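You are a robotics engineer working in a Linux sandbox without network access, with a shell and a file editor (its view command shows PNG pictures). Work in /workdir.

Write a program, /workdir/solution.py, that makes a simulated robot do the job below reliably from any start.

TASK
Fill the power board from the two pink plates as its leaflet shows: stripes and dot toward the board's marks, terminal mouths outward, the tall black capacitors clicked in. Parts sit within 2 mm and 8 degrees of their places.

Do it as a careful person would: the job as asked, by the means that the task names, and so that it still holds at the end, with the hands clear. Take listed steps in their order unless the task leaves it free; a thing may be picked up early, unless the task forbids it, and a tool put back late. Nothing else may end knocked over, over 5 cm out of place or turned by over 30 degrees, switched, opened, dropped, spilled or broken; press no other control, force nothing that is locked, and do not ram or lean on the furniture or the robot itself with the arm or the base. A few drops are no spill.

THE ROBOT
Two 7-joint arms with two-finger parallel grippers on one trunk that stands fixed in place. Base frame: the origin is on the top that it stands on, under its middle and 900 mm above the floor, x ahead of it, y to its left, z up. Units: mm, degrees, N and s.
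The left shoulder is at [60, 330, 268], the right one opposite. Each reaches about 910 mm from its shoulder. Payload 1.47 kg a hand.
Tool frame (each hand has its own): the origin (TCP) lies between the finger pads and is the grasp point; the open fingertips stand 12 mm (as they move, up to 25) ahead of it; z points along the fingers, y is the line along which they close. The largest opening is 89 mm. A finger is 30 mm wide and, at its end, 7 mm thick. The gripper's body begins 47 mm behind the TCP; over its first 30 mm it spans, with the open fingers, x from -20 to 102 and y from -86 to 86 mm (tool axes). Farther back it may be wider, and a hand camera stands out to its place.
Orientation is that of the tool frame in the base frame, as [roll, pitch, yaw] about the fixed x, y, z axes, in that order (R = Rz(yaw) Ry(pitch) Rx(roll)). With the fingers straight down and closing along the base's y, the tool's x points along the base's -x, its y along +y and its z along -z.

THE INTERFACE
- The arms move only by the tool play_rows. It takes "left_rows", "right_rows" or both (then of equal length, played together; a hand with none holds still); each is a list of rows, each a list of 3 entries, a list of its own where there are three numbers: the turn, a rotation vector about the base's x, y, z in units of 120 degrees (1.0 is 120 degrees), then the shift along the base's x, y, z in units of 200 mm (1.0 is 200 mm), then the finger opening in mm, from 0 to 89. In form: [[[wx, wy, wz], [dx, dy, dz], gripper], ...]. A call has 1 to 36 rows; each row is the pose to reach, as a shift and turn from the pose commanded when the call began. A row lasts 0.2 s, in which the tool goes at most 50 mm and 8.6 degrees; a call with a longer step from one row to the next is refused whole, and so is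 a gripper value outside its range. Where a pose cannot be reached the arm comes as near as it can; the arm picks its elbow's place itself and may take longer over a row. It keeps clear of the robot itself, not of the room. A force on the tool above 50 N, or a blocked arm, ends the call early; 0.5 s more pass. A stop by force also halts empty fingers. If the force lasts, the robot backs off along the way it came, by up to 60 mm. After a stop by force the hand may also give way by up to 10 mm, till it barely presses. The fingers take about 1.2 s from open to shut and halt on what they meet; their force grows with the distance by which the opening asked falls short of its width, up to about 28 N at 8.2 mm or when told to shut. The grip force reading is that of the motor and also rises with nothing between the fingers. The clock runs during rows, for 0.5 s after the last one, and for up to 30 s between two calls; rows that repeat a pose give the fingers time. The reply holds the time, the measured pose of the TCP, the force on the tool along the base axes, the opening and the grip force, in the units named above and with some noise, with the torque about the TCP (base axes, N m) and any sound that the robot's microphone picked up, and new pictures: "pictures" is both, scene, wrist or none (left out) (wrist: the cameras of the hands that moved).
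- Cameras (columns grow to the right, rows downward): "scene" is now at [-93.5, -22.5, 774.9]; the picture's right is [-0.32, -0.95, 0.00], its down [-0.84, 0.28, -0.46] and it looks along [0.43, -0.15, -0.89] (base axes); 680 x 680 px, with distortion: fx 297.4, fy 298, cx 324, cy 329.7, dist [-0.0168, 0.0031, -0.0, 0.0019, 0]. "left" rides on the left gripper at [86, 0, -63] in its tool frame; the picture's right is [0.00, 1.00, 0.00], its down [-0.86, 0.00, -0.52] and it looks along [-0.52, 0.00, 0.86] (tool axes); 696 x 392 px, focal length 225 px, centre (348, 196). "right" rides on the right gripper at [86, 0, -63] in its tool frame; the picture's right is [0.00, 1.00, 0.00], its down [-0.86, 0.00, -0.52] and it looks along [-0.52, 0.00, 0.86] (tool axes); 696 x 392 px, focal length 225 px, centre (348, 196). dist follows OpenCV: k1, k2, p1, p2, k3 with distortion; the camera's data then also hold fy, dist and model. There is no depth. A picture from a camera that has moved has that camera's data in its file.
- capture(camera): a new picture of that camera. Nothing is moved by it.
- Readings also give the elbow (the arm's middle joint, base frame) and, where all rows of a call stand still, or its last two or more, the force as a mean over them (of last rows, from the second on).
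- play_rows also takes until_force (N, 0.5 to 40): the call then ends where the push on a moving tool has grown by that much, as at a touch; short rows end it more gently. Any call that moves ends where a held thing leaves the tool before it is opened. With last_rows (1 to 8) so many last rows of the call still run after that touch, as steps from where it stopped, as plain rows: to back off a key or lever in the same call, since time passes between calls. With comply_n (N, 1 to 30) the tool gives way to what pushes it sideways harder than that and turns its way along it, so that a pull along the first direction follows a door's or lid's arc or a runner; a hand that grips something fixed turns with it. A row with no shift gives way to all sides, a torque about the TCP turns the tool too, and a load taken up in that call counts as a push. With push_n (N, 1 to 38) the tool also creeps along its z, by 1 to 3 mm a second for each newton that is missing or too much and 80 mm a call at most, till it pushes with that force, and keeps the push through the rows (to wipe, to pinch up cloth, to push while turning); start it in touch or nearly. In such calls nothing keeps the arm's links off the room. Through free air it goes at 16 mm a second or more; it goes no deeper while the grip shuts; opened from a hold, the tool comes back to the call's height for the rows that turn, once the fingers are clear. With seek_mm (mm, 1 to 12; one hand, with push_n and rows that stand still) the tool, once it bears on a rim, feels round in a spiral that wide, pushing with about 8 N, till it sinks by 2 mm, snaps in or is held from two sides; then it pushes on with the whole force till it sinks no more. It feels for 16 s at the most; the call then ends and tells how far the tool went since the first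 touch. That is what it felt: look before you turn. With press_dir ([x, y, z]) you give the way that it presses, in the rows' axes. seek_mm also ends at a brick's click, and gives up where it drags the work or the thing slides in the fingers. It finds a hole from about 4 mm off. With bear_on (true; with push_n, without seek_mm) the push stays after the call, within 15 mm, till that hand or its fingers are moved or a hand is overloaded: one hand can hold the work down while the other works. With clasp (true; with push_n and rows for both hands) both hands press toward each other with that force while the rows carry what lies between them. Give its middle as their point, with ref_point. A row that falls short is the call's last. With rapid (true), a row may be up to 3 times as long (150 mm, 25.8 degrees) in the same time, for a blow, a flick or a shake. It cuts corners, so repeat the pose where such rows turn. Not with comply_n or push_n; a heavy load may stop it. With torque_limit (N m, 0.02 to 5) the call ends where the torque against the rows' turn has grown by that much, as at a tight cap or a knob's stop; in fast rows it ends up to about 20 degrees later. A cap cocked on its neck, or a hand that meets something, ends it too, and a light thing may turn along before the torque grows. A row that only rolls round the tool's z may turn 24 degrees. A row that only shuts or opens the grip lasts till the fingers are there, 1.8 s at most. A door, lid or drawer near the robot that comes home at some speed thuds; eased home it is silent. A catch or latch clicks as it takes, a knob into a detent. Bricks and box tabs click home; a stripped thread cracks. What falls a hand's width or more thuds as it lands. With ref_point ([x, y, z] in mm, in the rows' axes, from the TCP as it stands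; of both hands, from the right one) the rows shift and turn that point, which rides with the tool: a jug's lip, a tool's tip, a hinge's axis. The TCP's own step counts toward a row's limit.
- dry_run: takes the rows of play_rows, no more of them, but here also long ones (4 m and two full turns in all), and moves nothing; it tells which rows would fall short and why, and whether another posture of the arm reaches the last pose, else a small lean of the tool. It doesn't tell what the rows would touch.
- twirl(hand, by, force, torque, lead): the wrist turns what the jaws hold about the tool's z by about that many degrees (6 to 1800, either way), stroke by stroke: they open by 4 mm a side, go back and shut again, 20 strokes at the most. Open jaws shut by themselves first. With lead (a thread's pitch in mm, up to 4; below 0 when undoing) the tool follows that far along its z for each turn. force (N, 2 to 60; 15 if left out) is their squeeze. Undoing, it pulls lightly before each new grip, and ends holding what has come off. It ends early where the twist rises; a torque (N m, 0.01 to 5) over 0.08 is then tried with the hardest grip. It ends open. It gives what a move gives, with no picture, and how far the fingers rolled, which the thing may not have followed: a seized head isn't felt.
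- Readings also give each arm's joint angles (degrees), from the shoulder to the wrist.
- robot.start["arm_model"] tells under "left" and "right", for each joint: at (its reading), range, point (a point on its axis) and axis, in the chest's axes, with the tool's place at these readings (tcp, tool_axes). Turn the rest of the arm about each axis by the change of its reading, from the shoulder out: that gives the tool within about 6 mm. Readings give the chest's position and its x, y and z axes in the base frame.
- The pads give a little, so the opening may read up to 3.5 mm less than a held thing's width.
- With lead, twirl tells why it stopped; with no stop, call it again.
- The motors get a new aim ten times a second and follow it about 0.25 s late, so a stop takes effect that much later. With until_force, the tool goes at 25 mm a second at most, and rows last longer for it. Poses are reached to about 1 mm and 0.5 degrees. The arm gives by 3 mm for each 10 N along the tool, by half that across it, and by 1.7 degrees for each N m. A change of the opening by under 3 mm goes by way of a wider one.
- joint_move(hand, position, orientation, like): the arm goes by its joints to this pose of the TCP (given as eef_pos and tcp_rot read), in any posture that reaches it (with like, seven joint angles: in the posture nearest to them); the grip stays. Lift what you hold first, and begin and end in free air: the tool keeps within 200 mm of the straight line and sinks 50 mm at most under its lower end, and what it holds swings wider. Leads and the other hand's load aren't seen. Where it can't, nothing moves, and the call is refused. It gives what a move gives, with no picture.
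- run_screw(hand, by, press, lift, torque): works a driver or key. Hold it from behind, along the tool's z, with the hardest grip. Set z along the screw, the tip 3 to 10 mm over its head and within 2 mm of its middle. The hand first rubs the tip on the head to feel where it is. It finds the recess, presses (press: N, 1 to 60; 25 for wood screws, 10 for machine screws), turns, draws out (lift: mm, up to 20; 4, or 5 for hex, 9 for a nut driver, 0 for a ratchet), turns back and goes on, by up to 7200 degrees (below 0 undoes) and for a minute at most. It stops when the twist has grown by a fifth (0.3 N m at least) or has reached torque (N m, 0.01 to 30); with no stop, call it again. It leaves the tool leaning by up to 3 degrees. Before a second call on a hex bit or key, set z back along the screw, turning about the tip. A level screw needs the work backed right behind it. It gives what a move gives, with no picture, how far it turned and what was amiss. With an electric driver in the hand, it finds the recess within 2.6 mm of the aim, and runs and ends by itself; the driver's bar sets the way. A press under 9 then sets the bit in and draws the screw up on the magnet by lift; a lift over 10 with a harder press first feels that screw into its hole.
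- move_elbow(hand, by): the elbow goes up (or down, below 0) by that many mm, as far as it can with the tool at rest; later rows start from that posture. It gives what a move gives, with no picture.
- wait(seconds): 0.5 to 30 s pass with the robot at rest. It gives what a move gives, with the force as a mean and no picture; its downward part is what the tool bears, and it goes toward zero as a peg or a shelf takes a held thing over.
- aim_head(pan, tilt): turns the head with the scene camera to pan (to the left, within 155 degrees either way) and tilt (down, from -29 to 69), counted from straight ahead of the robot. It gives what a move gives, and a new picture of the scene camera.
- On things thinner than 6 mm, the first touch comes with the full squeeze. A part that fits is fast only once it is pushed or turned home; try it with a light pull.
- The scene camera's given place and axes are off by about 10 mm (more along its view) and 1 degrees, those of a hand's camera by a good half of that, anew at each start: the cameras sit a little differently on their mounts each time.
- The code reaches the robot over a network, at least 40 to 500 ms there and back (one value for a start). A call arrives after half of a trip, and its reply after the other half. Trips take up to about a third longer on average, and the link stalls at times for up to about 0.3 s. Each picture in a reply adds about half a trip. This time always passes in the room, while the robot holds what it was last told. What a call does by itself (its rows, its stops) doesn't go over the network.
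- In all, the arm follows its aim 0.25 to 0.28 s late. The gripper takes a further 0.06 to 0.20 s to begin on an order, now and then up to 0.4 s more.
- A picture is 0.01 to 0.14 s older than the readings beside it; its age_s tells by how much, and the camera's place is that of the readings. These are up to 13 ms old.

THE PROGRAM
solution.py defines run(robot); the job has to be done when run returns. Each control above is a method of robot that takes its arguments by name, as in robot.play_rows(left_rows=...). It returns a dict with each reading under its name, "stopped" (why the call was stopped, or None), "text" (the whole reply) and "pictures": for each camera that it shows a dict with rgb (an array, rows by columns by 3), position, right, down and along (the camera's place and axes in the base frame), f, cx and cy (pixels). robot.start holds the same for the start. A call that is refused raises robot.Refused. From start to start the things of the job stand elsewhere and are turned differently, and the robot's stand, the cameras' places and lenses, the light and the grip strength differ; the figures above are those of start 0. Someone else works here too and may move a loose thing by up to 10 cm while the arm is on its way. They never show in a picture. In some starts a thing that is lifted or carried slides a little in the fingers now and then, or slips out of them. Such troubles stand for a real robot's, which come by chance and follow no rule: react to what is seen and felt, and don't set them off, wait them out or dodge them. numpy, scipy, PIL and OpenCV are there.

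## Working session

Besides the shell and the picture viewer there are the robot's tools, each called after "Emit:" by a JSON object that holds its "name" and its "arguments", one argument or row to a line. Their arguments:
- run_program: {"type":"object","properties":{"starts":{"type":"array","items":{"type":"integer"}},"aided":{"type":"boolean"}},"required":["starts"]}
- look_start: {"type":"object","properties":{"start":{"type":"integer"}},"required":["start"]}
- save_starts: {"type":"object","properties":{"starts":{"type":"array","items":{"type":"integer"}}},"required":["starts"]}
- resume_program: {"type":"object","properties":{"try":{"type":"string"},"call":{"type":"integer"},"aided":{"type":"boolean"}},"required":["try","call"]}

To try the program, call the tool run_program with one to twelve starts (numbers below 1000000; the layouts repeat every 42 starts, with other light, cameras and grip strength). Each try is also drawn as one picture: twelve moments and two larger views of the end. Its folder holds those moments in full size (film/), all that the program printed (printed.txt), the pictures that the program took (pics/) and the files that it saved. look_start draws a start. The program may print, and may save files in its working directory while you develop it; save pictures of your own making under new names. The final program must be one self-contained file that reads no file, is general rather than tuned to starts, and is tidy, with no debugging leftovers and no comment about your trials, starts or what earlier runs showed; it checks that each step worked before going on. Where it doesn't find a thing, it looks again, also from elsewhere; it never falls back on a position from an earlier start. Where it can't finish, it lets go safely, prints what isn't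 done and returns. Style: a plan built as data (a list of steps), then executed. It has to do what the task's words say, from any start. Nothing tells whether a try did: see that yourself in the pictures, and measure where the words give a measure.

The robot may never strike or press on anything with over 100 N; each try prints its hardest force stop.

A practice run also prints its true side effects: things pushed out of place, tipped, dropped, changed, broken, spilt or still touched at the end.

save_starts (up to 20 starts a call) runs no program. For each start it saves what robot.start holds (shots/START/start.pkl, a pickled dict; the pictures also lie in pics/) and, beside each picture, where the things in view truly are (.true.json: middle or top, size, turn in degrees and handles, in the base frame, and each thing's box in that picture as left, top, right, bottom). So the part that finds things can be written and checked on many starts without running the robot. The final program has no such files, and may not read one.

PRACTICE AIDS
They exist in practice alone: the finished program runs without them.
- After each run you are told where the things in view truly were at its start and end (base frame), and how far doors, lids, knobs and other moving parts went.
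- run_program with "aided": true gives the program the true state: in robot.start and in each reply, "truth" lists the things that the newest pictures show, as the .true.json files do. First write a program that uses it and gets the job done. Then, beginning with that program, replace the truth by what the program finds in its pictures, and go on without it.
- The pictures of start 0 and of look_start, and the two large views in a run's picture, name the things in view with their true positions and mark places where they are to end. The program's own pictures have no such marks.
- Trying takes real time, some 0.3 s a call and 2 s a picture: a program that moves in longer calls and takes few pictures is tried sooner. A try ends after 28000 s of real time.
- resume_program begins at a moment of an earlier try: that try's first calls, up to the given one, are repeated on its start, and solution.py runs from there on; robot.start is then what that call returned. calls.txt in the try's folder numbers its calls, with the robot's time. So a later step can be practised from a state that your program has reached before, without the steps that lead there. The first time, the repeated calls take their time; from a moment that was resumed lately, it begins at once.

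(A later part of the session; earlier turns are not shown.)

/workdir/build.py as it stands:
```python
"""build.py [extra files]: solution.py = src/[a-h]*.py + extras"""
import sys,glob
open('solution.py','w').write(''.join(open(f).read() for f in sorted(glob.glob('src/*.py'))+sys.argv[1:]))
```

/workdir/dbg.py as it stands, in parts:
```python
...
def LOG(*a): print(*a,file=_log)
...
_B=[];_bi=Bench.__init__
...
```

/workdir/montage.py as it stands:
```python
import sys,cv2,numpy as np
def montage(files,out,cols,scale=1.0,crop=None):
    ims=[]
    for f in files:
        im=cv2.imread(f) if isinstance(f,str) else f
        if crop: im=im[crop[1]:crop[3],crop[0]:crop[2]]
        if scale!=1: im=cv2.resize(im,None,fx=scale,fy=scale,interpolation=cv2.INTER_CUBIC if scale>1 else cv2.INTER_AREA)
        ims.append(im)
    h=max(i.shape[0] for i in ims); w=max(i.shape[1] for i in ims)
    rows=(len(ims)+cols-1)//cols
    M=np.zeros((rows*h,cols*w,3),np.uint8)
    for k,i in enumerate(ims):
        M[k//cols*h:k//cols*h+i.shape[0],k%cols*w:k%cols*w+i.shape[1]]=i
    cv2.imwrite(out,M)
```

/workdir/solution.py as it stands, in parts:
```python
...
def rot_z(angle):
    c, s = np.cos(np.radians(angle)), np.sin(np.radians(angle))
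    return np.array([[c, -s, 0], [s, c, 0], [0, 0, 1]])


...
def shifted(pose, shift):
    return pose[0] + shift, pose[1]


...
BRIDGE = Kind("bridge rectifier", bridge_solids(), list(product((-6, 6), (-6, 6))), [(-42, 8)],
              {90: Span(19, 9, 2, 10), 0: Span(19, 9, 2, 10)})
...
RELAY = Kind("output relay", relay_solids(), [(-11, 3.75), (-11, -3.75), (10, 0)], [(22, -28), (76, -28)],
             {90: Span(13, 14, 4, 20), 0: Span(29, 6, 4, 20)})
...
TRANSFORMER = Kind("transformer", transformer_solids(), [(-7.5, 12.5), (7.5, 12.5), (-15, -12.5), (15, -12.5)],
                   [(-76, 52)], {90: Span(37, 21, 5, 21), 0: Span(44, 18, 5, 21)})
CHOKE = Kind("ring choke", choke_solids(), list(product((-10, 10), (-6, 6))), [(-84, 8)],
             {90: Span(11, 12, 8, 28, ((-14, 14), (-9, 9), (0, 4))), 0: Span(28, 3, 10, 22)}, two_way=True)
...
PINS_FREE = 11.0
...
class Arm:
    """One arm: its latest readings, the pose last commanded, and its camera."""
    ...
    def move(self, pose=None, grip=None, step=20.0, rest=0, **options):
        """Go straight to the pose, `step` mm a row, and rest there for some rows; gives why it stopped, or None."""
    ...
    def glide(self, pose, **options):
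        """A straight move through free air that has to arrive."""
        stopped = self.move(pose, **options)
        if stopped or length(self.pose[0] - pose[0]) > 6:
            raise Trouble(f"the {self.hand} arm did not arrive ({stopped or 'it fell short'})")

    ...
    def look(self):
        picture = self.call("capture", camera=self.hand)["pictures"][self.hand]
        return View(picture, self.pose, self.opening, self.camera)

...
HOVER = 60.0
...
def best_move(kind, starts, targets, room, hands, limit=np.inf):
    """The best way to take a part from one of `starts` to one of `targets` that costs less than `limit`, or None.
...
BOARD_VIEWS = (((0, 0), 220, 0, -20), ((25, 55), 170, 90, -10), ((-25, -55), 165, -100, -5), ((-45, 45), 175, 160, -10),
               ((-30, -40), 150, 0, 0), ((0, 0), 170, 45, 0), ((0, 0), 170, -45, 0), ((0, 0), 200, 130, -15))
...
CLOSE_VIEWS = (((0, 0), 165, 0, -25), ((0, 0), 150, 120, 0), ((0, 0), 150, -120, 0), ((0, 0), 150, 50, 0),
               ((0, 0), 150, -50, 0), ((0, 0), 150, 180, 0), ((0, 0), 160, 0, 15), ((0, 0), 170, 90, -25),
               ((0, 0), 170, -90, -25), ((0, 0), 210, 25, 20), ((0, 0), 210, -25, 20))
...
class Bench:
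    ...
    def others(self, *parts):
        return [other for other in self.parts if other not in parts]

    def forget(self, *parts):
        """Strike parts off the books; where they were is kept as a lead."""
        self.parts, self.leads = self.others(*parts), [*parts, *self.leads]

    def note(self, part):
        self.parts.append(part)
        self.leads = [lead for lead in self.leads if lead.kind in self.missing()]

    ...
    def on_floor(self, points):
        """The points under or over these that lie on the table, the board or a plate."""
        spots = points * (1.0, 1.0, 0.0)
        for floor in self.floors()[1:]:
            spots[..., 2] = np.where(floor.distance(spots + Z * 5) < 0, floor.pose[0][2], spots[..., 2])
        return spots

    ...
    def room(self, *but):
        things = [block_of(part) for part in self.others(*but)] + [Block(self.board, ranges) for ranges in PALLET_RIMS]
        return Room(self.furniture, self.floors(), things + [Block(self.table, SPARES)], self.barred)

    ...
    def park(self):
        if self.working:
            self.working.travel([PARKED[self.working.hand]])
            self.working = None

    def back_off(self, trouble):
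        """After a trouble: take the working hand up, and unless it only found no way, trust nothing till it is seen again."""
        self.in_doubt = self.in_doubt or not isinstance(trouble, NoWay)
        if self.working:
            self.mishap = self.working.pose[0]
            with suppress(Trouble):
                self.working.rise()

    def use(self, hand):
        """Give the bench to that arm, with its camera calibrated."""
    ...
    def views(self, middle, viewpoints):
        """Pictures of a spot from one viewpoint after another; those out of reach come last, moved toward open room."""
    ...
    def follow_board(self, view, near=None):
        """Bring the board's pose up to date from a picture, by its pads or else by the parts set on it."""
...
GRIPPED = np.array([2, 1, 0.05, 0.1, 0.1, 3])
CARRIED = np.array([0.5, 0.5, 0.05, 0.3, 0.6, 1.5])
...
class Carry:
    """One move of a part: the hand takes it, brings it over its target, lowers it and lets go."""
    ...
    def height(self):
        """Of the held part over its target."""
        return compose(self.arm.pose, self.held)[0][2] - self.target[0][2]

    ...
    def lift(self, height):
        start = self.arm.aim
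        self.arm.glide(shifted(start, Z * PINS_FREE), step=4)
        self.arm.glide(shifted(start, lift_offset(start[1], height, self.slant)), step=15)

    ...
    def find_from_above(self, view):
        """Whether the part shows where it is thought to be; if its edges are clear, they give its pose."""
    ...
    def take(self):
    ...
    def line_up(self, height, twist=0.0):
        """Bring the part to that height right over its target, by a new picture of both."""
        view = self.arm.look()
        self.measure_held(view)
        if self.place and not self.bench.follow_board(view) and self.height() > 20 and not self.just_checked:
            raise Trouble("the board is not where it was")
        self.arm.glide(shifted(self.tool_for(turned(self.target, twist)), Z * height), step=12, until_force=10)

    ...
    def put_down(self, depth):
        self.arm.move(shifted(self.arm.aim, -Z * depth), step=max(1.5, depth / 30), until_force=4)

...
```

```bash
cd /workdir && du -sh runs/* 2>/dev/null | awk '$1!="4.0K" && $1!="0"' | tail -70 | column -c 200; ls runs/023_start253 | head; ls /tmp | head -20; cat dbg.py; cat dev.py; nproc; free -g | head -2
```

```text
a.py
a.txt
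b.txt
bash_jobs.1000
bash_tool_f1f3c721-7af6-4b69-a4a0-1743ac8d8c3d
chain.txt
log.txt
m.py
p
p1.py
p1.txt
p2.py
plan1.txt
plan_all.txt
prof
rec.pkl
routes.pkl
sim1.txt
src_022
src_023


# ---- development logging
import pickle as _pk, time as _tm, traceback as _tb
_log=open('log.txt','w',buffering=1);_views=[];_TR=[];_T={}
np.set_printoptions(precision=2,suppress=True,linewidth=220)
def LOG(*a): print(*a,file=_log)
def _sh(p): return p and np.round(np.r_[p[0],Rotation.from_matrix(p[1]).as_euler('xyz',degrees=True)],2)
_read=Arm.read;_look=Arm.look
def _r(s,rep):
    _read(s,rep)
    ex={k:v for k,v in rep.items() if k not in s.robot.start and 'mean' not in k and 'allow' not in k and 'so far' not in k and 'stopped' not in k and k!='truth'}
    LOG('    .',s.hand[0],rep['time'],np.round(s.pose[0],1),'q',np.round(s.joints).astype(int),'F',np.round(s.force,1),'g',s.opening,rep[s.hand+'_finger_force'],(rep['stopped'] or '')[:160],ex or '')
def _l(s):
    rep=s.call('capture',camera=s.hand);_TR.append(rep.get('truth') or []);v=View(rep['pictures'][s.hand],s.pose,s.opening,s.camera)
    _pk.dump(dict(hand=s.hand,rgb=v.rgb.astype(np.uint8),tool=v.tool,opening=v.opening,error=s.camera.error,pink=s.camera.pink,f=v.given_focal,cx=v.centre[0],cy=v.centre[1],time=s.reply['time'],truth=rep.get('truth')),open('view%03d.pkl'%len(_views),'wb'))
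    LOG('  VIEW',len(_views),{k:x for k,x in rep.items() if k in('heard',)} or '');_views.append(0);return v
Arm.read=_r;Arm.look=_l
def _wrap(owner,name,show):
    d=globals() if owner is None else None
    if (name not in d) if d else not hasattr(owner,name): return
    f=d[name] if d else getattr(owner,name)
    def g(*a,**k):
        t=_tm.process_time()
        try: r=f(*a,**k)
        except Exception as e:
            if not getattr(e,'_l',0):
                e._l=1;LOG('!!',name,type(e).__name__,e)
                if not isinstance(e,Trouble): LOG(_tb.format_exc())
            raise
        m=show(r,*a)
        if m is not None: LOG(' ',name,m,'(%.1fs)'%(_tm.process_time()-t))
        return r
    if d: d[name]=g
    else: setattr(owner,name,g)
_depth=[0]
_ms=measure_standing
def measure_standing(v,p,o):
    _depth[0]+=1;r=_ms(v,p,o);_depth[0]-=1;LOG('  part',p.kind.name,_sh(p.pose)[[0,1,2,5]],'%.2f %.0f'%r);return r
_rc=recognise
def recognise(v,k,s,o,e):
    _depth[0]+=1;r=_rc(v,k,s,o,e);_depth[0]-=1;LOG('  recognise',k.name,len(v),np.round(s),'q %.2f'%r[1],r[0] and (np.round(r[0].middle,1),'up',r[0].pose[1][2],r[0].sure),[(t['centre'],t['tilt']) for t in _TR[-1] if _same(k,t) and length(np.array(t['centre'][:2])-s[:2])<40]);return r
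def _same(kind,t):
    return kind.name.split()[0].split('-')[0] in t['name'] and kind.name.split()[-1] in t['name']
_it=is_there
def is_there(v,p,o):
    _depth[0]+=1;p0=p.pose;pose,share=fit_part(v,p,NUDGED,o,np.eye(3));m,pl=shown_area(v,Part(p.kind,pose),o);r=_it(v,p,o);_depth[0]-=1
    LOG('  is_there',p.kind.name,r,'share %.2f colour %.2f'%(share,m/max(pl,1)),_sh(compose(invert(p0),pose)),p.place and _sh(compose(invert(_B[0].seats(p.kind,p.place)[0]),pose))[[0,1,5]]);return r
_B=[];_bi=Bench.__init__
def _b(s,r): _bi(s,r);_B.append(s)
Bench.__init__=_b
_nm=lambda p:p.kind.name if hasattr(p,'kind') else 'assembly'
_wrap(None,'fit_part',lambda r,v,p,*a:None if _depth[0] else '%s share %.2f moved %s'%(_nm(p),r[1],_sh(compose(invert(p.pose),r[0]))))
_wrap(None,'calibrate',lambda r,c,S,b:'%s %.2f %s %s'%(_sh(r[0]),r[1],c.error,[len(x[1]) for x in S]))
_wrap(Bench,'follow_board',lambda r,b,*a:'%s %s'%(r,_sh(b.board)[[0,1,2,5]]))
_wrap(None,'spot_board',lambda r,*a:str(r and _sh(r)[[0,1,2,5]]))
_wrap(None,'patches',lambda r,*a:str([np.round(_sh(p)[[0,1,5]]).tolist() for p in r]))
_wrap(None,'find_parts',lambda r,*a:len(r))
_ci=Carry.__init__
def _c(s,b,p,m):
    R=m.hold.tool[1]
    LOG('== %s %s from %s to %s tool %s -> %s cost %.1f'%(p.kind.name,m.hand+' ROUGH'*m.hold.rough,_sh(m.start),_sh(m.target),np.round(_sh(compose(m.start,m.hold.tool))),np.round(_sh(compose(m.target,m.hold.tool))[3:]),m.cost));_ci(s,b,p,m)
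Carry.__init__=_c
_wrap(Carry,'measure_held',lambda r,s,*a:_sh(compose(s.held,s.hold.tool)))
_wrap(Carry,'push_in',lambda r,s:'%s height %.2f'%(r,s.height()))
_wrap(Carry,'is_fast',lambda r,s:str(r))
_wrap(Carry,'let_go',lambda r,s:'place %s off %s'%(s.part.place,_sh(compose(invert(s.target),s.part.pose))))
_wrap(Carry,'find_from_above',lambda r,s,v:'%s colour %.2f'%(r,np.divide(*shown_area([v],s.part,s.bench.others(s.part)))))
_wrap(Carry,'give_up',lambda r,s:'done')
_wrap(Course,'wander',lambda r,*a:str(r and len(r)))
_wrap(None,'next_move',lambda r,*a:'')
_wrap(None,'examine',lambda r,b,k,s,*a:'%s %s'%(k.name,r))
_wrap(None,'search',lambda r,b,k:'missing %s'%[k.name for k in b.missing()])
_wrap(None,'find_table',lambda r,*a:str(r[0]))
_wrap(None,'find_leaflet',lambda r,*a:str(_sh(r)))
for _n in ('check_parts',): _wrap(None,_n,lambda r,*a:'lost %s'%[p.kind.name for p in r])
def _step(st):
    f=st.action
    def g(b): LOG('####',st.name);return f(b)
    st.action=g
for _s in PLAN: _step(_s)
_run=run
def run(robot):
    t0=_tm.process_time();_run(robot);b=_B[0];bad=[];worst=[0,0]
    if 'truth' in robot.start and b.board:
        b.use('right');n=len(_TR);list(islice(b.views(b.board[0],BOARD_VIEWS+tuple(((x,y),130,0,-25) for x in (-50,50) for y in (-70,70)))  ,0,None,2));b.park()
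        T=[t for tr in _TR[n:] for t in tr];pal=[t for t in T if 'pallet' in t['name']][-1];B=flat_pose(*pal['centre'][:2],19,pal['yaw'])
        for k in KINDS:
            for pl in k.places:
                c=to_world(b.board,np.r_[pl,0]+k.middle-Z*PIN_LENGTH/2);m=[t for t in T if _same(k,t) and length(t['centre']-c)<8]
                if not m: bad.append(k.name[:6]+' unseen');continue
                t=m[-1];dy=wrap(t['yaw']-yaw_of(b.board[1]));dy=wrap(2*dy)/2 if k.two_way else dy;e=length(t['centre']-c);worst=np.maximum(worst,[e,abs(dy)])
                if e>2 or abs(dy)>5 or t['tilt']>2: bad.append('%s %.1f %.0f t%s'%(k.name[:6],e,dy,t['tilt']))
    print('views',len(_views),'worst',np.round(worst,1),bad,'cpu %.0f'%(_tm.process_time()-t0))
for _n in ('take','line_up','insert','deliver','hover_over'): _wrap(Carry,_n,lambda r,*a:None)
for _n in ('travel','glide','call'): _wrap(Arm,_n,lambda r,*a:None)
import glob,pickle,numpy as np,cv2,time
exec(''.join(open(f).read() for f in sorted(glob.glob(__import__('os').environ.get('SRC','/workdir/src')+'/*.py'))))
KEY=dict(zip('film bridge mains term relay filter fuse transformer choke reg snap'.split(),KINDS))
from montage import montage
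np.set_printoptions(precision=2,suppress=True,linewidth=170)
def loadv(run,i,cam=None):
    d=pickle.load(open(glob.glob(f'/workdir/runs/{run}*/view{i:03d}.pkl')[0],'rb'))
    v=View(d,d['tool'],d['opening'],cam or Camera(np.r_[d['error'],0][:7]));v.hand=d['hand'];v.time=d['time'];return v
def crop(v,P,half=30,size=240,gain=1.3,draw=None):
    c=v.project(np.array(P,float));s=half*v.focal/to_local(v.pose,P)[2]
    k=size/2/s
    M=np.array([[-k,0,size/2+k*c[0]],[0,-k,size/2+k*c[1]]])
    im=cv2.warpAffine(np.clip(v.rgb*gain,0,255).astype(np.uint8)[:,:,::-1].copy(),M,(size,size),flags=cv2.INTER_CUBIC)
    for pts,col in (draw or []):
        for p in np.reshape(pts,(-1,2)): cv2.circle(im,tuple(np.round((M@np.r_[p,1])*16).astype(int)),12,col,-1,cv2.LINE_AA,4)
    return im
def lv(run,i):
    v=loadv(run,i);v.camera.pink=pickle.load(open(glob.glob(f'/workdir/runs/{run}*/view{i:03d}.pkl')[0],'rb'))['pink'];return v
def traits(v,P):
    v.colours;logs=np.log(v.rgb*(PINK/v.camera.pink)+15);T=np.dstack([logs[...,0]-logs[...,1],logs[...,2]-logs[...,1],logs.mean(2)])
    p=np.round(v.project(P)).astype(int);return T[p[:,1].clip(0,391),p[:,0].clip(0,695)]
2
               total        used        free      shared  buff/cache   available
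Mem:               3           0           3           0           0           3bash: column: command not found
```

```bash
cd /workdir && du -sh runs; du -s runs/* | awk '$1>8' | tail -40; ls runs | wc -l; ls shots | wc -l; ls -la *.pkl; ls /tmp | tail -30; diff <(cat src/*.py) solution.py && echo same
```

```text
4.9G	runs
101788	runs/013_start137
1240	runs/014_start134
103408	runs/015_start138
101840	runs/015_start140
107412	runs/016_start141
117892	runs/016_start142
12472	runs/016_start143
107424	runs/016_start144
109848	runs/016_start145
117072	runs/016_start146
12448	runs/016_start147
117864	runs/016_start148
12424	runs/017_start128
12536	runs/017_start140
12440	runs/017_start147
12472	runs/017_start159
235284	runs/018_start168
235292	runs/018_start169
276860	runs/019_start170
304984	runs/019_start171
325136	runs/019_start172
304976	runs/019_start173
276384	runs/019_start185
302584	runs/019_start189
1560	runs/020_start126
1504	runs/020_start127
1524	runs/020_start129
1456	runs/020_start130
1508	runs/020_start131
1468	runs/020_start132
141220	runs/021_start129
19764	runs/021_start182
125952	runs/021_start190
133160	runs/021_start191
136340	runs/021_start201
125948	runs/021_start231
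12	runs/022_start226
72	runs/022_start227
12	runs/022_start242
12	runs/023_start290
94
46
-rw-r--r-- 1 agent agent      228 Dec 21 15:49 cal008.pkl
-rw-r--r-- 1 agent agent      276 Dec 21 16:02 cams009.pkl
-rw-r--r-- 1 agent agent    26788 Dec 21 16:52 prep011.pkl
-rw-r--r-- 1 agent agent 11767000 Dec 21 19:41 rec.pkl
st_015_start138_6.png
st_015_start138_7.png
st_015_start138_8.png
st_015_start138_9.png
st_015_start140_3.png
st_015_start140_5.png
st_015_start140_7.png
st_016_start141_16.png
st_016_start141_4.png
st_016_start141_6.png
st_016_start141_8.png
st_016_start142_5.png
st_016_start142_6.png
st_016_start142_7.png
st_016_start142_8.png
st_016_start143_11.png
st_016_start143_5.png
st_016_start143_6.png
st_016_start144_3.png
st_016_start144_9.png
st_016_start145_7.png
st_016_start146_2.png
st_016_start146_4.png
st_016_start146_7.png
st_016_start146_8.png
st_016_start147_6.png
st_016_start147_7.png
st_016_start147_8.png
st_016_start148_5.png
st_016_start148_7.png
same
```

```bash
cd /workdir && cat src/f_search.py; cat exp8.py; grep -l "runs/\|loadv\|lv(" t_*.py layouts.py refs.py drops.py | xargs grep -o "0[0-2][0-9]_\?start[0-9]*\|runs/0[0-9]*" | sort | uniq | tr '\n' ' '
```

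```text
# ---------------------------------------------------------------- finding a part that has fallen

LOOSE = np.array([3, 3, 3, 6, 6, 6])


def without(view, parts):
    """A copy of a view in which the pixels that known parts account for count as hidden."""
    masks = np.zeros(view.colours[:-1].shape, np.uint8)
    for part in parts:
        for solid in part.solids if to_local(view.pose, part.middle)[2] > 50 else ():
            outline = cv2.convexHull(np.round(view.project(to_world(part.pose, solid.corners))).astype(np.int32))
            cv2.fillConvexPoly(masks[colour_index(solid.colour)], outline, 1)
            cv2.polylines(masks[colour_index(solid.colour)], [outline], True, 1, 3)
    rest = copy(view)
    rest.colours = view.colours * (1 - (masks * view.colours[:-1]).max(axis=0))
    return rest


def resting_likeness(views, kind, spots, turn_step, count):
    """The ways in which a part can rest over the origin, and the likeness of each on each of the spots."""
    ups = rest_ups(kind) + [Z] * (len(kind.pins) == 2)
    rests = [rest_pose(kind, up, 0 * Z, yaw) for up, yaw in product(ups, range(0, 360, turn_step))]
    return rests, np.array([likeness(views, kind, rotation, spots + place, count) for place, rotation in rests])


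def what_is_new(view, earlier, moves, parts):
    """A copy of a view with colours only where it differs from an earlier one and no known part accounts for that.

    `moves` are pairs of a block that may have been moved since, and its pose at that time.
    """
    points = view.on_level(np.dstack(np.indices(view.rgb.shape[:2])[::-1]), PLATE_HEIGHT)
    for block, then in moves:
        on_it = block.distance(points) < 6
        points[on_it] = to_world(then, to_local(block.pose, points[on_it]))
    now, before = (np.log(cv2.blur(rgb, (2, 2)).clip(0) + 20) for rgb in (view.rgb, earlier.sample(earlier.project(points))))
    now -= np.median(now - before, axis=(0, 1))
    change = np.min([np.abs(now - np.roll(before, shift, (0, 1))).max(axis=2)
                     for shift in product((-1, 0, 1), repeat=2)], axis=0)
    new = without(view, parts)
    new.colours *= np.clip(change / 0.08 - 1, 0, 1)
    new.colours[colour_index("white")], new.colours[-1] = 0, view.colours[-1]
    return new


def likely_spots(view, kind, spots):
    """The spots at which the picture may show the part, the likeliest first."""
    own = view.colours[[colour_index(solid.colour) for solid in kind.solids]].max(axis=0)
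    pixels = view.project(spots + Z * 10).astype(np.float32)
    promise = cv2.remap(cv2.blur(own, (9, 9)), pixels[None], None, cv2.INTER_LINEAR)[0]
    spots = spots[np.argsort(-promise)[:min(1500, np.sum(promise > 0.1))]]
    scores = resting_likeness([view], kind, spots, 45, 72)[1].max(axis=0) if len(spots) else np.zeros(1)
    while scores.max() > 0.2:
        spot = spots[scores.argmax()]
        yield scores.max(), spot
        scores[np.linalg.norm(spots - spot, axis=1) < 30] = 0


def about_middle(kind, pose, rotation):
    """The pose with another orientation and the same middle."""
    return to_world(pose, kind.middle) - rotation @ kind.middle, rotation


def polish(views, kind, pose):
    """Tilt and shift a rough pose till its colours fit best; gives the pose and its likeness."""
    random = np.random.default_rng(0)
    for turn, shift in ((14, 2.5), (10, 2), (6, 1.2), (4, 0.8)):
        shifts = np.array(list(product((0, -shift, shift), repeat=3)))
        tries = [pose] + [about_middle(kind, pose, rot_vec(random.normal(0, turn, 3)) @ pose[1]) for _ in range(14)]
        scores = np.array([likeness(views, kind, rotation, place + shifts, 200) for place, rotation in tries])
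        best, move = np.unravel_index(scores.argmax(), scores.shape)
        pose = shifted(tries[best], shifts[move])
    return pose, scores.max()


def pin_evidence(views, part, others):
    """How clearly thin lines show in the pictures where the part has its pins."""
    total = 0.0
    for view, tip in product(views, part.kind.tips):
        points = tip + np.linspace(0.6, 4.6, 6)[:, None] * Z
        eye = to_local(part.pose, view.pose[0])
        behind = np.min([solid.entry(eye, points - eye) for solid in part.solids], axis=0) < 1
        points = to_world(part.pose, points)
        shown = ~behind & ~covered(view, points, others) & view.inside(view.project(points), 6)
        if shown.sum() > 2:
            across = np.cross(part.pose[1][:, 2], points[0] - view.pose[0])
            lines = points[shown] + np.arange(-2.4, 2.5, 0.4)[:, None, None] * across / length(across)
            light = np.log(view.sample(view.project(lines)).clip(0) + 20)
            left, middle, right = light[:-8], light[4:-4], light[8:]
            ridge = np.abs(middle - (left + right) / 2) - np.abs(left - right) / 2
            total += min(ridge.mean(axis=(1, 2)).max(), 0.25) - 0.05
    return total


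def same_outline(kind):
    """The turns about a part's middle that leave its outline about as it is."""
    sides = np.ptp(kind.ranges, axis=1)
    return [turn for turn in Rotation.create_group("O").as_matrix()
            if np.abs(np.abs(turn) @ sides - sides).max() < 4.9 + 3 * (kind is TRANSFORMER)
            and not (kind.round and abs(turn[1, 1] - 1) > 0.1) and not (kind.two_way and turn[1, 1] + turn[1, 0] < -0.1)]


def judge(views, kind, pose, doubt, others):
    """Fit a pose by the part's edges; gives the evidence for it, the pose, and the share of the edges borne out."""
    pose, share = fit_part(views, Part(kind, pose), doubt, others, searches=(6, 4, 2.5, 1.5, 1.5))
    part = Part(kind, spun_to_mark(views, Part(kind, pose)) if kind.round else pose)
    return evidence_for(views, part, share, others) + 200 * pin_evidence(views, part, others), part.pose, share


def is_alike(kind, first, second):
    return any(angle_between(first[1] @ rot_z(turn), second[1]) < 25 for turn in ((0, 180) if kind.two_way else (0,)))


def recognise(views, kind, spot, others, expected):
    """The part that best explains what lies or stands about `spot`, in any attitude, and how well: 1 or more is good.

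    Poses with the pins where they are in one of the expected poses count for more.
    """
    def is_like(pose, other):
        return length(pose[0] - other[0]) < 4 and pose[1][:, 2] @ other[1][:, 2] > (0.997 if is_level(other) else 0.95)

    def weighed(start):
        stands = is_level(start) and any(is_like(start, other) for other in expected)
        evidence, pose, share = judge(views, kind, start, STANDING if stands else LOOSE, others)
        return evidence + 60 * len(views) * any(is_like(pose, other) for other in expected), pose, share

    views = [without(view, others) for view in views]
    spots = (spot + grid(15, 15, 3)[..., None, :] + np.array([-5, 2, 10, 18])[:, None] * Z).reshape(-1, 3)
    rests, scores = resting_likeness(views, kind, spots, 20, 60)
    if scores.max() < 0.3:
        return None, 0.0
    rough, turns = [], same_outline(kind)
    for index in np.argsort(-scores.max(axis=1)):
        pose = shifted(rests[index], spots[scores[index].argmax()])
        if len(rough) < 6 and all(length(pose[0] - other[0]) > 45 or angle_between(pose[1], other[1]) > 35 for other in rough):
            rough.append(pose)
    fits = [weighed(pose) for pose in expected + [polish(views, kind, pose)[0] for pose in rough]]
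    for _ in range(2):
        best = max(fits, key=lambda fit: fit[0])[1]
        fits += [weighed(about_middle(kind, best, best[1] @ turn)) for turn in turns]
        fits += [weighed(shifted(best, side * axis)) for axis, side in product(best[1].T, (-4.5, 4.5))]
    evidence, pose, share = max(fits, key=lambda fit: fit[0])
    rival = max([fit[0] for fit in fits if not is_alike(kind, fit[1], pose)], default=0)
    quality = min(likeness(views, kind, pose[1], pose[0][None], 320)[0] / 0.55, share / 0.58, evidence / len(views) / 100)
    return Part(kind, pose, sure=evidence - rival > 100), quality


# ---- practice only: let the part fall at a random moment of some carries
_rng=np.random.default_rng();_swing=Arm.swing;_deliver=Carry.deliver;_armed=[0];_count=[0]
def _dl(s):
    routine=s.bench.is_in_holes(s.part.pose) and s.place
    if routine and _count[0]<DROPS and _rng.random()<RATE*(1.6 if len(s.kind.places)==1 else 0.8):
        _count[0]+=1;arm=s.arm;go=arm.travel
        def travel(choices,blocks=BENCH_TOP):
            del arm.travel;stops=arm.course(blocks).route(arm.joints,choices)
            if not stops: raise NoWay('no way')
            pts=[arm.joints]+stops;f=_rng.uniform(0,1)*len(stops);k=int(f)
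            for q in stops[:k]+[pts[k]+(f-k)*(pts[k+1]-pts[k])]:
                for j in split_leg(arm.hand,arm.joints,q): arm.pass_between(arm.joints,j)
            d=(s.target[0]-arm.pose[0])*(1,1,0)
            arm.move(shifted(arm.aim,d/max(1,length(d))*_rng.uniform(0,10)),grip=s.hold.opening+4,step=6,rest=4);arm.move(shifted(arm.aim,Z*25));arm.move(grip=0,rest=2)
            LOG('#### FORCED DROP',s.kind.name);raise Trouble('forced drop')
        arm.travel=travel
    try: _deliver(s)
    finally: s.arm.__dict__.pop('travel',None)
Carry.deliver=_dl
DROPS,RATE=1,0.1
drops.py:runs/01 t_b.py:012_start128 t_b.py:013_start131 t_b.py:013_start136 t_cal.py:runs/008 t_cal2.py:runs/008 t_col.py:011_start t_find.py:011_start t_neg.py:018_start168 t_neg.py:018_start169 t_ov.py:011_start t_probe.py:runs/020 
```

```bash
cd /workdir && rm -f runs/01[2345679]_start*/view*.pkl && du -sh runs && cat > exp11.py <<'E'


# ---- practice only: record the checks, and after the job stand some parts on their pins
_cases=[];_l2=Arm.look
def _l3(s):
    v=_l2(s);v.index=len(_views)-1;return v
Arm.look=_l3
def _case(tag,views,p,others,**k):
    _cases.append(dict(tag=tag,views=[v.index for v in views],kind=p.kind.name,pose=p.pose,place=p.place,others=[(o.kind.name,o.pose) for o in others],board=_B[0].board,pins=list(_ON),**k));_pk.dump(_cases,open('cases.pkl','wb'))
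_ON=[];_it2=is_there;_ffa=Carry.find_from_above;_mh=Carry.measure_held
def is_there(v,p,o): _case('there',v,p,o);return _it2(v,p,o)
def _f(s,v): _case('above' if s.part in s.bench.parts else 'left',[v],s.part,s.bench.others(s.part));return _ffa(s,v)
def _m(s,v,doubt=CARRIED):
    _case('held',[v],s.part,s.bench.others(s.part),held=s.held,share=s.share,gripped=doubt is GRIPPED,hold=s.hold.tool,width=s.hold.width);return _mh(s,v,doubt)
Carry.find_from_above=_f;Carry.measure_held=_m
_run2=run
def run(robot):
    _run2(robot);b=_B[0];rng=np.random.default_rng();LOG('#### ON PINS')
    for kind in (CHOKE,TRANSFORMER,BRIDGE,RELAY):
        p=next((p for p in b.parts if p.kind is kind and p.place),None)
        m=p and best_move(kind,[p.pose],[p.pose],b.room(p),('left','right'))
        if not m: LOG('no move',kind.name);continue
        try:
            c=Carry(b,p,m);c.just_checked=True;place=p.place;c.take();c.line_up(PINS_FREE)
            c.arm.glide(shifted(c.arm.aim,rot_z(rng.uniform(0,360))@X*2.6));c.put_down(PINS_FREE+6);LOG('put at height',c.height());_ON.append(kind.name)
            c.arm.move(grip=c.hold.opening,rest=1);c.arm.load=None;p.pose=c.target;b.forget(p);c.lift(HOVER);v=c.arm.look();b.follow_board(v);p.pose=c.target;c.find_from_above(v);p.pose=c.target;p.place=place
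            _case('close',list(islice(b.views(b.on_floor(p.middle)+Z*10,CLOSE_VIEWS),3)),p,b.others(p));b.note(p)
        except Trouble as t: LOG('exp trouble',t);b.back_off(t)
    for hand in ('left','right'):
        b.use(hand);views=list(islice(b.views(b.board[0],BOARD_VIEWS),4));b.follow_board(views[0])
        for p in b.parts: is_there(views,copy(p),b.others(p))
    b.park()
E
python build.py dbg.py exp11.py && python -c "
import solution" && cp -r src /tmp/src_024
```

```text
1.4G	runs
```

Emit:
{"name": "run_program", "arguments": {
  "starts": [315,297,311,317,304,320],
  "aided": true
}}

```text
start 315: the program ran to its end; ended at 921 s after 624 calls; force stops 0; side effects: none; picture: runs/025_start315/film.png
truly, at the start (base frame, mm): solder pallet middle [278.0, -231.0, 12.0], turned -90.0 degrees; potted transformer middle [361.0, 43.0, 25.0], turned -19.0 degrees; finned regulator middle [336.0, -24.0, 27.0], turned -109.0 degrees; ring choke middle [310.0, 61.0, 24.0], turned -109.0 degrees; bridge rectifier middle [287.0, -8.0, 14.0], turned -19.0 degrees; film capacitor middle [267.0, 75.0, 18.0], turned -109.0 degrees; film capacitor middle [243.0, 7.0, 18.0], turned -19.0 degrees; mains terminal middle [211.0, 54.0, 18.0], turned -109.0 degrees; filter capacitor middle [275.0, -415.0, 21.0], turned -93.0 degrees; filter capacitor middle [272.0, -463.0, 21.0], turned 87.0 degrees; filter capacitor middle [270.0, -511.0, 21.0], turned 177.0 degrees; upright fuse holder middle [176.0, -506.0, 21.0], turned -3.0 degrees; output relay middle [226.0, -423.0, 19.0], turned 87.0 degrees; output relay middle [223.0, -493.0, 19.0], turned -93.0 degrees; output terminal middle [181.0, -411.0, 18.0], turned -93.0 degrees;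 output terminal middle [179.0, -458.0, 18.0], turned 87.0 degrees
truly, at the end (base frame, mm): solder pallet middle [278.0, -231.0, 12.0], turned -90.0 degrees; potted transformer middle [329.0, -154.0, 38.0], turned -90.0 degrees; finned regulator middle [329.0, -313.0, 35.0], turned -90.0 degrees; ring choke middle [284.0, -145.0, 37.0], turned -90.0 degrees; bridge rectifier middle [285.0, -191.0, 27.0], turned -89.0 degrees; film capacitor middle [250.0, -192.0, 25.0], turned -89.0 degrees; film capacitor middle [249.0, -148.0, 25.0], turned -89.0 degrees; mains terminal middle [213.0, -162.0, 25.0], turned -89.0 degrees; filter capacitor middle [286.0, -294.0, 28.0], turned -87.0 degrees; filter capacitor middle [286.0, -227.0, 28.0], turned -90.0 degrees; filter capacitor middle [286.0, -261.0, 28.0], turned -88.0 degrees; upright fuse holder middle [287.0, -325.0, 29.0], turned 91.0 degrees; output relay middle [251.0, -308.0, 26.0], turned -89.0 degrees; output relay middle [251.0, -250.0, 32.0], turned -90.0 degrees; output terminal middle [214.0, -254.0, 25.0], turned -90.0 degrees; output terminal middle [214.0, -308.0, 25.0], turned -89.0 degrees
The board is filled.
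views 137 worst [1.3 2.7] ['snap-i unseen', 'snap-i unseen'] cpu 92

start 297: the program ran to its end; ended at 1603 s after 808 calls; force stops 0; side effects: none; picture: runs/025_start297/film.png
truly, at the start (base frame, mm): solder pallet middle [301.0, -209.0, 12.0], turned -97.0 degrees; potted transformer middle [372.0, 89.0, 25.0], turned 9.0 degrees; finned regulator middle [381.0, 18.0, 27.0], turned -81.0 degrees; ring choke middle [319.0, 80.0, 24.0], turned -81.0 degrees; bridge rectifier middle [330.0, 9.0, 14.0], turned 9.0 degrees; film capacitor middle [273.0, 73.0, 18.0], turned -81.0 degrees; film capacitor middle [285.0, 2.0, 18.0], turned 9.0 degrees; mains terminal middle [234.0, 28.0, 18.0], turned -81.0 degrees; filter capacitor middle [262.0, -410.0, 21.0], turned -76.0 degrees; filter capacitor middle [274.0, -457.0, 21.0], turned 104.0 degrees; filter capacitor middle [285.0, -504.0, 21.0], turned -166.0 degrees; upright fuse holder middle [194.0, -526.0, 21.0], turned 14.0 degrees; output relay middle [218.0, -431.0, 19.0], turned 104.0 degrees; output relay middle [235.0, -499.0, 19.0], turned -76.0 degrees; output terminal middle [171.0, -433.0, 18.0], turned -76.0 degrees; output terminal middle [182.0, -479.0, 18.0], turned 104.0 degrees
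truly, at the end (base frame, mm): solder pallet middle [300.0, -209.0, 12.0], turned -97.0 degrees; potted transformer middle [361.0, -139.0, 38.0], turned -97.0 degrees; finned regulator middle [340.0, -296.0, 35.0], turned -98.0 degrees; ring choke middle [323.0, -124.0, 37.0], turned -97.0 degrees; bridge rectifier middle [312.0, -170.0, 27.0], turned -97.0 degrees; film capacitor middle [283.0, -123.0, 25.0], turned -97.0 degrees; film capacitor middle [278.0, -166.0, 25.0], turned 83.0 degrees; mains terminal middle [246.0, -131.0, 25.0], turned -97.0 degrees; filter capacitor middle [301.0, -271.0, 28.0], turned -96.0 degrees; filter capacitor middle [309.0, -206.0, 28.0], turned -99.0 degrees; filter capacitor middle [305.0, -238.0, 28.0], turned -96.0 degrees; upright fuse holder middle [297.0, -303.0, 29.0], turned 82.0 degrees; output relay middle [263.0, -281.0, 26.0], turned -97.0 degrees; output relay middle [274.0, -226.0, 32.0], turned -98.0 degrees; output terminal middle [234.0, -223.0, 25.0], turned -97.0 degrees; output terminal middle [228.0, -277.0, 25.0], turned -97.0 degrees
Trouble in 'set the snap-in capacitor at (30, 52)': the snap-in capacitor does not go into its holes
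Trouble in 'set the regulator at (82, 52)': the right arm was stopped on its way (stopped (right hand): the arm was blocked; the commanded pose is now the measured one)
The board is filled.
views 189 worst [2.2 1.8] ['mains  2.1 0 t0', 'filter 2.2 1 t0', 'filter 2.1 1 t0', 'fuse h 2.0 -1 t0', 'regula 2.0 -1 t0', 'snap-i unseen', 'snap-i unseen'] cpu 234

start 311: the program ran to its end; ended at 1236 s after 764 calls; force stops 0; side effects: none; picture: runs/025_start311/film.png
truly, at the start (base frame, mm): solder pallet middle [329.0, -234.0, 12.0], turned -94.0 degrees; potted transformer middle [429.0, 78.0, 25.0], turned -7.0 degrees; finned regulator middle [418.0, 7.0, 27.0], turned -97.0 degrees; ring choke middle [376.0, 85.0, 24.0], turned -97.0 degrees; bridge rectifier middle [367.0, 13.0, 14.0], turned -7.0 degrees; film capacitor middle [330.0, 90.0, 18.0], turned -97.0 degrees; film capacitor middle [321.0, 19.0, 18.0], turned -7.0 degrees; mains terminal middle [280.0, 58.0, 18.0], turned -97.0 degrees; filter capacitor middle [350.0, -412.0, 21.0], turned -92.0 degrees; filter capacitor middle [348.0, -460.0, 21.0], turned 88.0 degrees; filter capacitor middle [346.0, -508.0, 21.0], turned 178.0 degrees; upright fuse holder middle [252.0, -505.0, 21.0], turned -2.0 degrees; output relay middle [301.0, -421.0, 19.0], turned 88.0 degrees; output relay middle [299.0, -490.0, 19.0], turned -92.0 degrees; output terminal middle [256.0, -409.0, 18.0], turned -92.0 degrees; output terminal middle [254.0, -457.0, 18.0], turned 88.0 degrees
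truly, at the end (base frame, mm): solder pallet middle [329.0, -234.0, 12.0], turned -94.0 degrees; potted transformer middle [387.0, -162.0, 32.0], turned -94.0 degrees; finned regulator middle [373.0, -320.0, 35.0], turned -94.0 degrees; ring choke middle [342.0, -152.0, 37.0], turned -94.0 degrees; bridge rectifier middle [337.0, -196.0, 27.0], turned -94.0 degrees; film capacitor middle [304.0, -192.0, 25.0], turned -94.0 degrees; film capacitor middle [308.0, -149.0, 25.0], turned -94.0 degrees; mains terminal middle [270.0, -159.0, 25.0], turned -94.0 degrees; filter capacitor middle [335.0, -263.0, 28.0], turned -96.0 degrees; filter capacitor middle [332.0, -297.0, 28.0], turned -95.0 degrees; filter capacitor middle [337.0, -230.0, 28.0], turned -96.0 degrees; upright fuse holder middle [330.0, -329.0, 29.0], turned 86.0 degrees; output relay middle [295.0, -308.0, 26.0], turned -95.0 degrees; output relay middle [302.0, -251.0, 32.0], turned -94.0 degrees; output terminal middle [263.0, -251.0, 25.0], turned -94.0 degrees; output terminal middle [260.0, -305.0, 25.0], turned -94.0 degrees
Trouble in 'set the filter capacitor at (-4, 8)': the right arm was stopped on its way (stopped (right hand): the held thing left the tool; the commanded pose is now the measured one)
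The board is filled.
views 182 worst [1.2 1.7] ['snap-i unseen', 'snap-i unseen'] cpu 158

start 317: the program ran to its end; ended at 1168 s after 607 calls; force stops 0; side effects: none; picture: runs/025_start317/film.png
truly, at the start (base frame, mm): solder pallet middle [293.0, -217.0, 12.0], turned -107.0 degrees; potted transformer middle [402.0, 77.0, 25.0], turned -16.0 degrees; finned regulator middle [380.0, 9.0, 27.0], turned -106.0 degrees; ring choke middle [350.0, 92.0, 24.0], turned -106.0 degrees; bridge rectifier middle [330.0, 23.0, 14.0], turned -16.0 degrees; film capacitor middle [306.0, 105.0, 18.0], turned -106.0 degrees; film capacitor middle [286.0, 36.0, 18.0], turned -16.0 degrees; mains terminal middle [251.0, 81.0, 18.0], turned -106.0 degrees; filter capacitor middle [328.0, -419.0, 21.0], turned -84.0 degrees; upright fuse holder middle [244.0, -524.0, 21.0], turned 6.0 degrees; output relay middle [281.0, -434.0, 19.0], turned 96.0 degrees; output terminal middle [235.0, -429.0, 18.0], turned -84.0 degrees; output terminal middle [240.0, -477.0, 18.0], turned 96.0 degrees; snap-in capacitor middle [379.0, -422.0, 28.0], turned 96.0 degrees; snap-in capacitor middle [385.0, -482.0, 28.0], turned 6.0 degrees; plug charger middle [600.0, 130.0, 167.0], turned 110.0 degrees
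truly, at the end (base frame, mm): solder pallet middle [291.0, -213.0, 12.0], turned -105.0 degrees; potted transformer middle [358.0, -155.0, 38.0], turned -105.0 degrees; finned regulator middle [318.0, -305.0, 35.0], turned -105.0 degrees; ring choke middle [319.0, -136.0, 37.0], turned -105.0 degrees; bridge rectifier middle [311.0, -176.0, 27.0], turned -106.0 degrees; film capacitor middle [274.0, -168.0, 25.0], turned -105.0 degrees; film capacitor middle [286.0, -125.0, 25.0], turned -105.0 degrees; mains terminal middle [247.0, -129.0, 25.0], turned -105.0 degrees; filter capacitor middle [282.0, -275.0, 28.0], turned -104.0 degrees; filter capacitor middle [300.0, -212.0, 28.0], turned -103.0 degrees; filter capacitor middle [291.0, -244.0, 28.0], turned -104.0 degrees; upright fuse holder middle [274.0, -306.0, 29.0], turned 76.0 degrees; output relay middle [244.0, -280.0, 26.0], turned -105.0 degrees; output relay middle [258.0, -231.0, 32.0], turned -106.0 degrees; output terminal middle [223.0, -218.0, 25.0], turned -105.0 degrees; output terminal middle [209.0, -270.0, 25.0], turned -106.0 degrees
The board is filled.
views 137 worst [1.7 2.6] ['snap-i unseen', 'snap-i unseen'] cpu 76

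start 304: the program ran to its end; ended at 1160 s after 703 calls; force stops 0; side effects: none; picture: runs/025_start304/film.png
truly, at the start (base frame, mm): solder pallet middle [299.0, -212.0, 12.0], turned -92.0 degrees; potted transformer middle [403.0, 107.0, 25.0], turned 5.0 degrees; finned regulator middle [406.0, 35.0, 27.0], turned -85.0 degrees; ring choke middle [349.0, 103.0, 24.0], turned -85.0 degrees; bridge rectifier middle [355.0, 31.0, 14.0], turned 5.0 degrees; film capacitor middle [303.0, 99.0, 18.0], turned -85.0 degrees; film capacitor middle [309.0, 27.0, 18.0], turned 5.0 degrees; mains terminal middle [260.0, 57.0, 18.0], turned -85.0 degrees; filter capacitor middle [285.0, -409.0, 21.0], turned -78.0 degrees; filter capacitor middle [295.0, -456.0, 21.0], turned 102.0 degrees; upright fuse holder middle [213.0, -522.0, 21.0], turned 12.0 degrees; output relay middle [240.0, -428.0, 19.0], turned 102.0 degrees; output relay middle [254.0, -497.0, 19.0], turned -78.0 degrees; output terminal middle [193.0, -428.0, 18.0], turned -78.0 degrees; output terminal middle [203.0, -475.0, 18.0], turned 102.0 degrees; snap-in capacitor middle [336.0, -407.0, 28.0], turned 102.0 degrees
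truly, at the end (base frame, mm): solder pallet middle [299.0, -212.0, 12.0], turned -92.0 degrees; potted transformer middle [353.0, -141.0, 38.0], turned -93.0 degrees; finned regulator middle [346.0, -296.0, 35.0], turned -92.0 degrees; ring choke middle [310.0, -132.0, 37.0], turned -92.0 degrees; bridge rectifier middle [307.0, -168.0, 27.0], turned -93.0 degrees; film capacitor middle [272.0, -171.0, 25.0], turned -92.0 degrees; film capacitor middle [274.0, -128.0, 25.0], turned -92.0 degrees; mains terminal middle [238.0, -140.0, 25.0], turned -92.0 degrees; filter capacitor middle [305.0, -275.0, 28.0], turned -91.0 degrees; filter capacitor middle [307.0, -209.0, 28.0], turned -93.0 degrees; filter capacitor middle [306.0, -241.0, 28.0], turned -91.0 degrees; upright fuse holder middle [304.0, -306.0, 29.0], turned 88.0 degrees; output relay middle [269.0, -288.0, 26.0], turned -92.0 degrees; output relay middle [269.0, -231.0, 32.0], turned -93.0 degrees; output terminal middle [235.0, -232.0, 25.0], turned -92.0 degrees; output terminal middle [233.0, -286.0, 25.0], turned -92.0 degrees
Trouble in 'set the regulator at (82, 52)': the regulator has turned in the fingers
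The board is filled.
views 164 worst [1.5 1. ] ['snap-i unseen', 'snap-i unseen'] cpu 133

start 320: the program ran to its end; ended at 1164 s after 624 calls; force stops 0; side effects: none; picture: runs/025_start320/film.png
truly, at the start (base frame, mm): solder pallet middle [315.0, -228.0, 12.0], turned -90.0 degrees; potted transformer middle [303.0, 43.0, 25.0], turned -1.0 degrees; finned regulator middle [299.0, -29.0, 27.0], turned -91.0 degrees; ring choke middle [249.0, 44.0, 24.0], turned -91.0 degrees; bridge rectifier middle [248.0, -28.0, 14.0], turned -1.0 degrees; film capacitor middle [203.0, 45.0, 18.0], turned -91.0 degrees; film capacitor middle [202.0, -27.0, 18.0], turned -1.0 degrees; mains terminal middle [156.0, 7.0, 18.0], turned -91.0 degrees; filter capacitor middle [300.0, -416.0, 21.0], turned -81.0 degrees; filter capacitor middle [308.0, -463.0, 21.0], turned 99.0 degrees; filter capacitor middle [315.0, -511.0, 21.0], turned -171.0 degrees; upright fuse holder middle [222.0, -525.0, 21.0], turned 9.0 degrees; output relay middle [254.0, -433.0, 19.0], turned 99.0 degrees; output relay middle [265.0, -502.0, 19.0], turned -81.0 degrees; output terminal middle [207.0, -430.0, 18.0], turned -81.0 degrees; output terminal middle [215.0, -478.0, 18.0], turned 99.0 degrees
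truly, at the end (base frame, mm): solder pallet middle [257.0, -237.0, 12.0], turned -90.0 degrees; potted transformer middle [309.0, -164.0, 38.0], turned -91.0 degrees; finned regulator middle [306.0, -320.0, 35.0], turned -91.0 degrees; ring choke middle [269.0, -154.0, 37.0], turned -91.0 degrees; bridge rectifier middle [268.0, -197.0, 27.0], turned -91.0 degrees; film capacitor middle [230.0, -153.0, 25.0], turned -91.0 degrees; film capacitor middle [230.0, -197.0, 25.0], turned -91.0 degrees; mains terminal middle [194.0, -167.0, 25.0], turned -91.0 degrees; filter capacitor middle [265.0, -300.0, 28.0], turned -89.0 degrees; filter capacitor middle [265.0, -267.0, 28.0], turned -91.0 degrees; filter capacitor middle [265.0, -233.0, 28.0], turned -92.0 degrees; upright fuse holder middle [265.0, -332.0, 29.0], turned 89.0 degrees; output relay middle [229.0, -314.0, 26.0], turned -91.0 degrees; output relay middle [230.0, -261.0, 32.0], turned -90.0 degrees; output terminal middle [193.0, -259.0, 25.0], turned -90.0 degrees; output terminal middle [193.0, -313.0, 25.0], turned -91.0 degrees
The board is filled.
views 143 worst [1.  1.6] ['snap-i unseen', 'snap-i unseen'] cpu 93
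```

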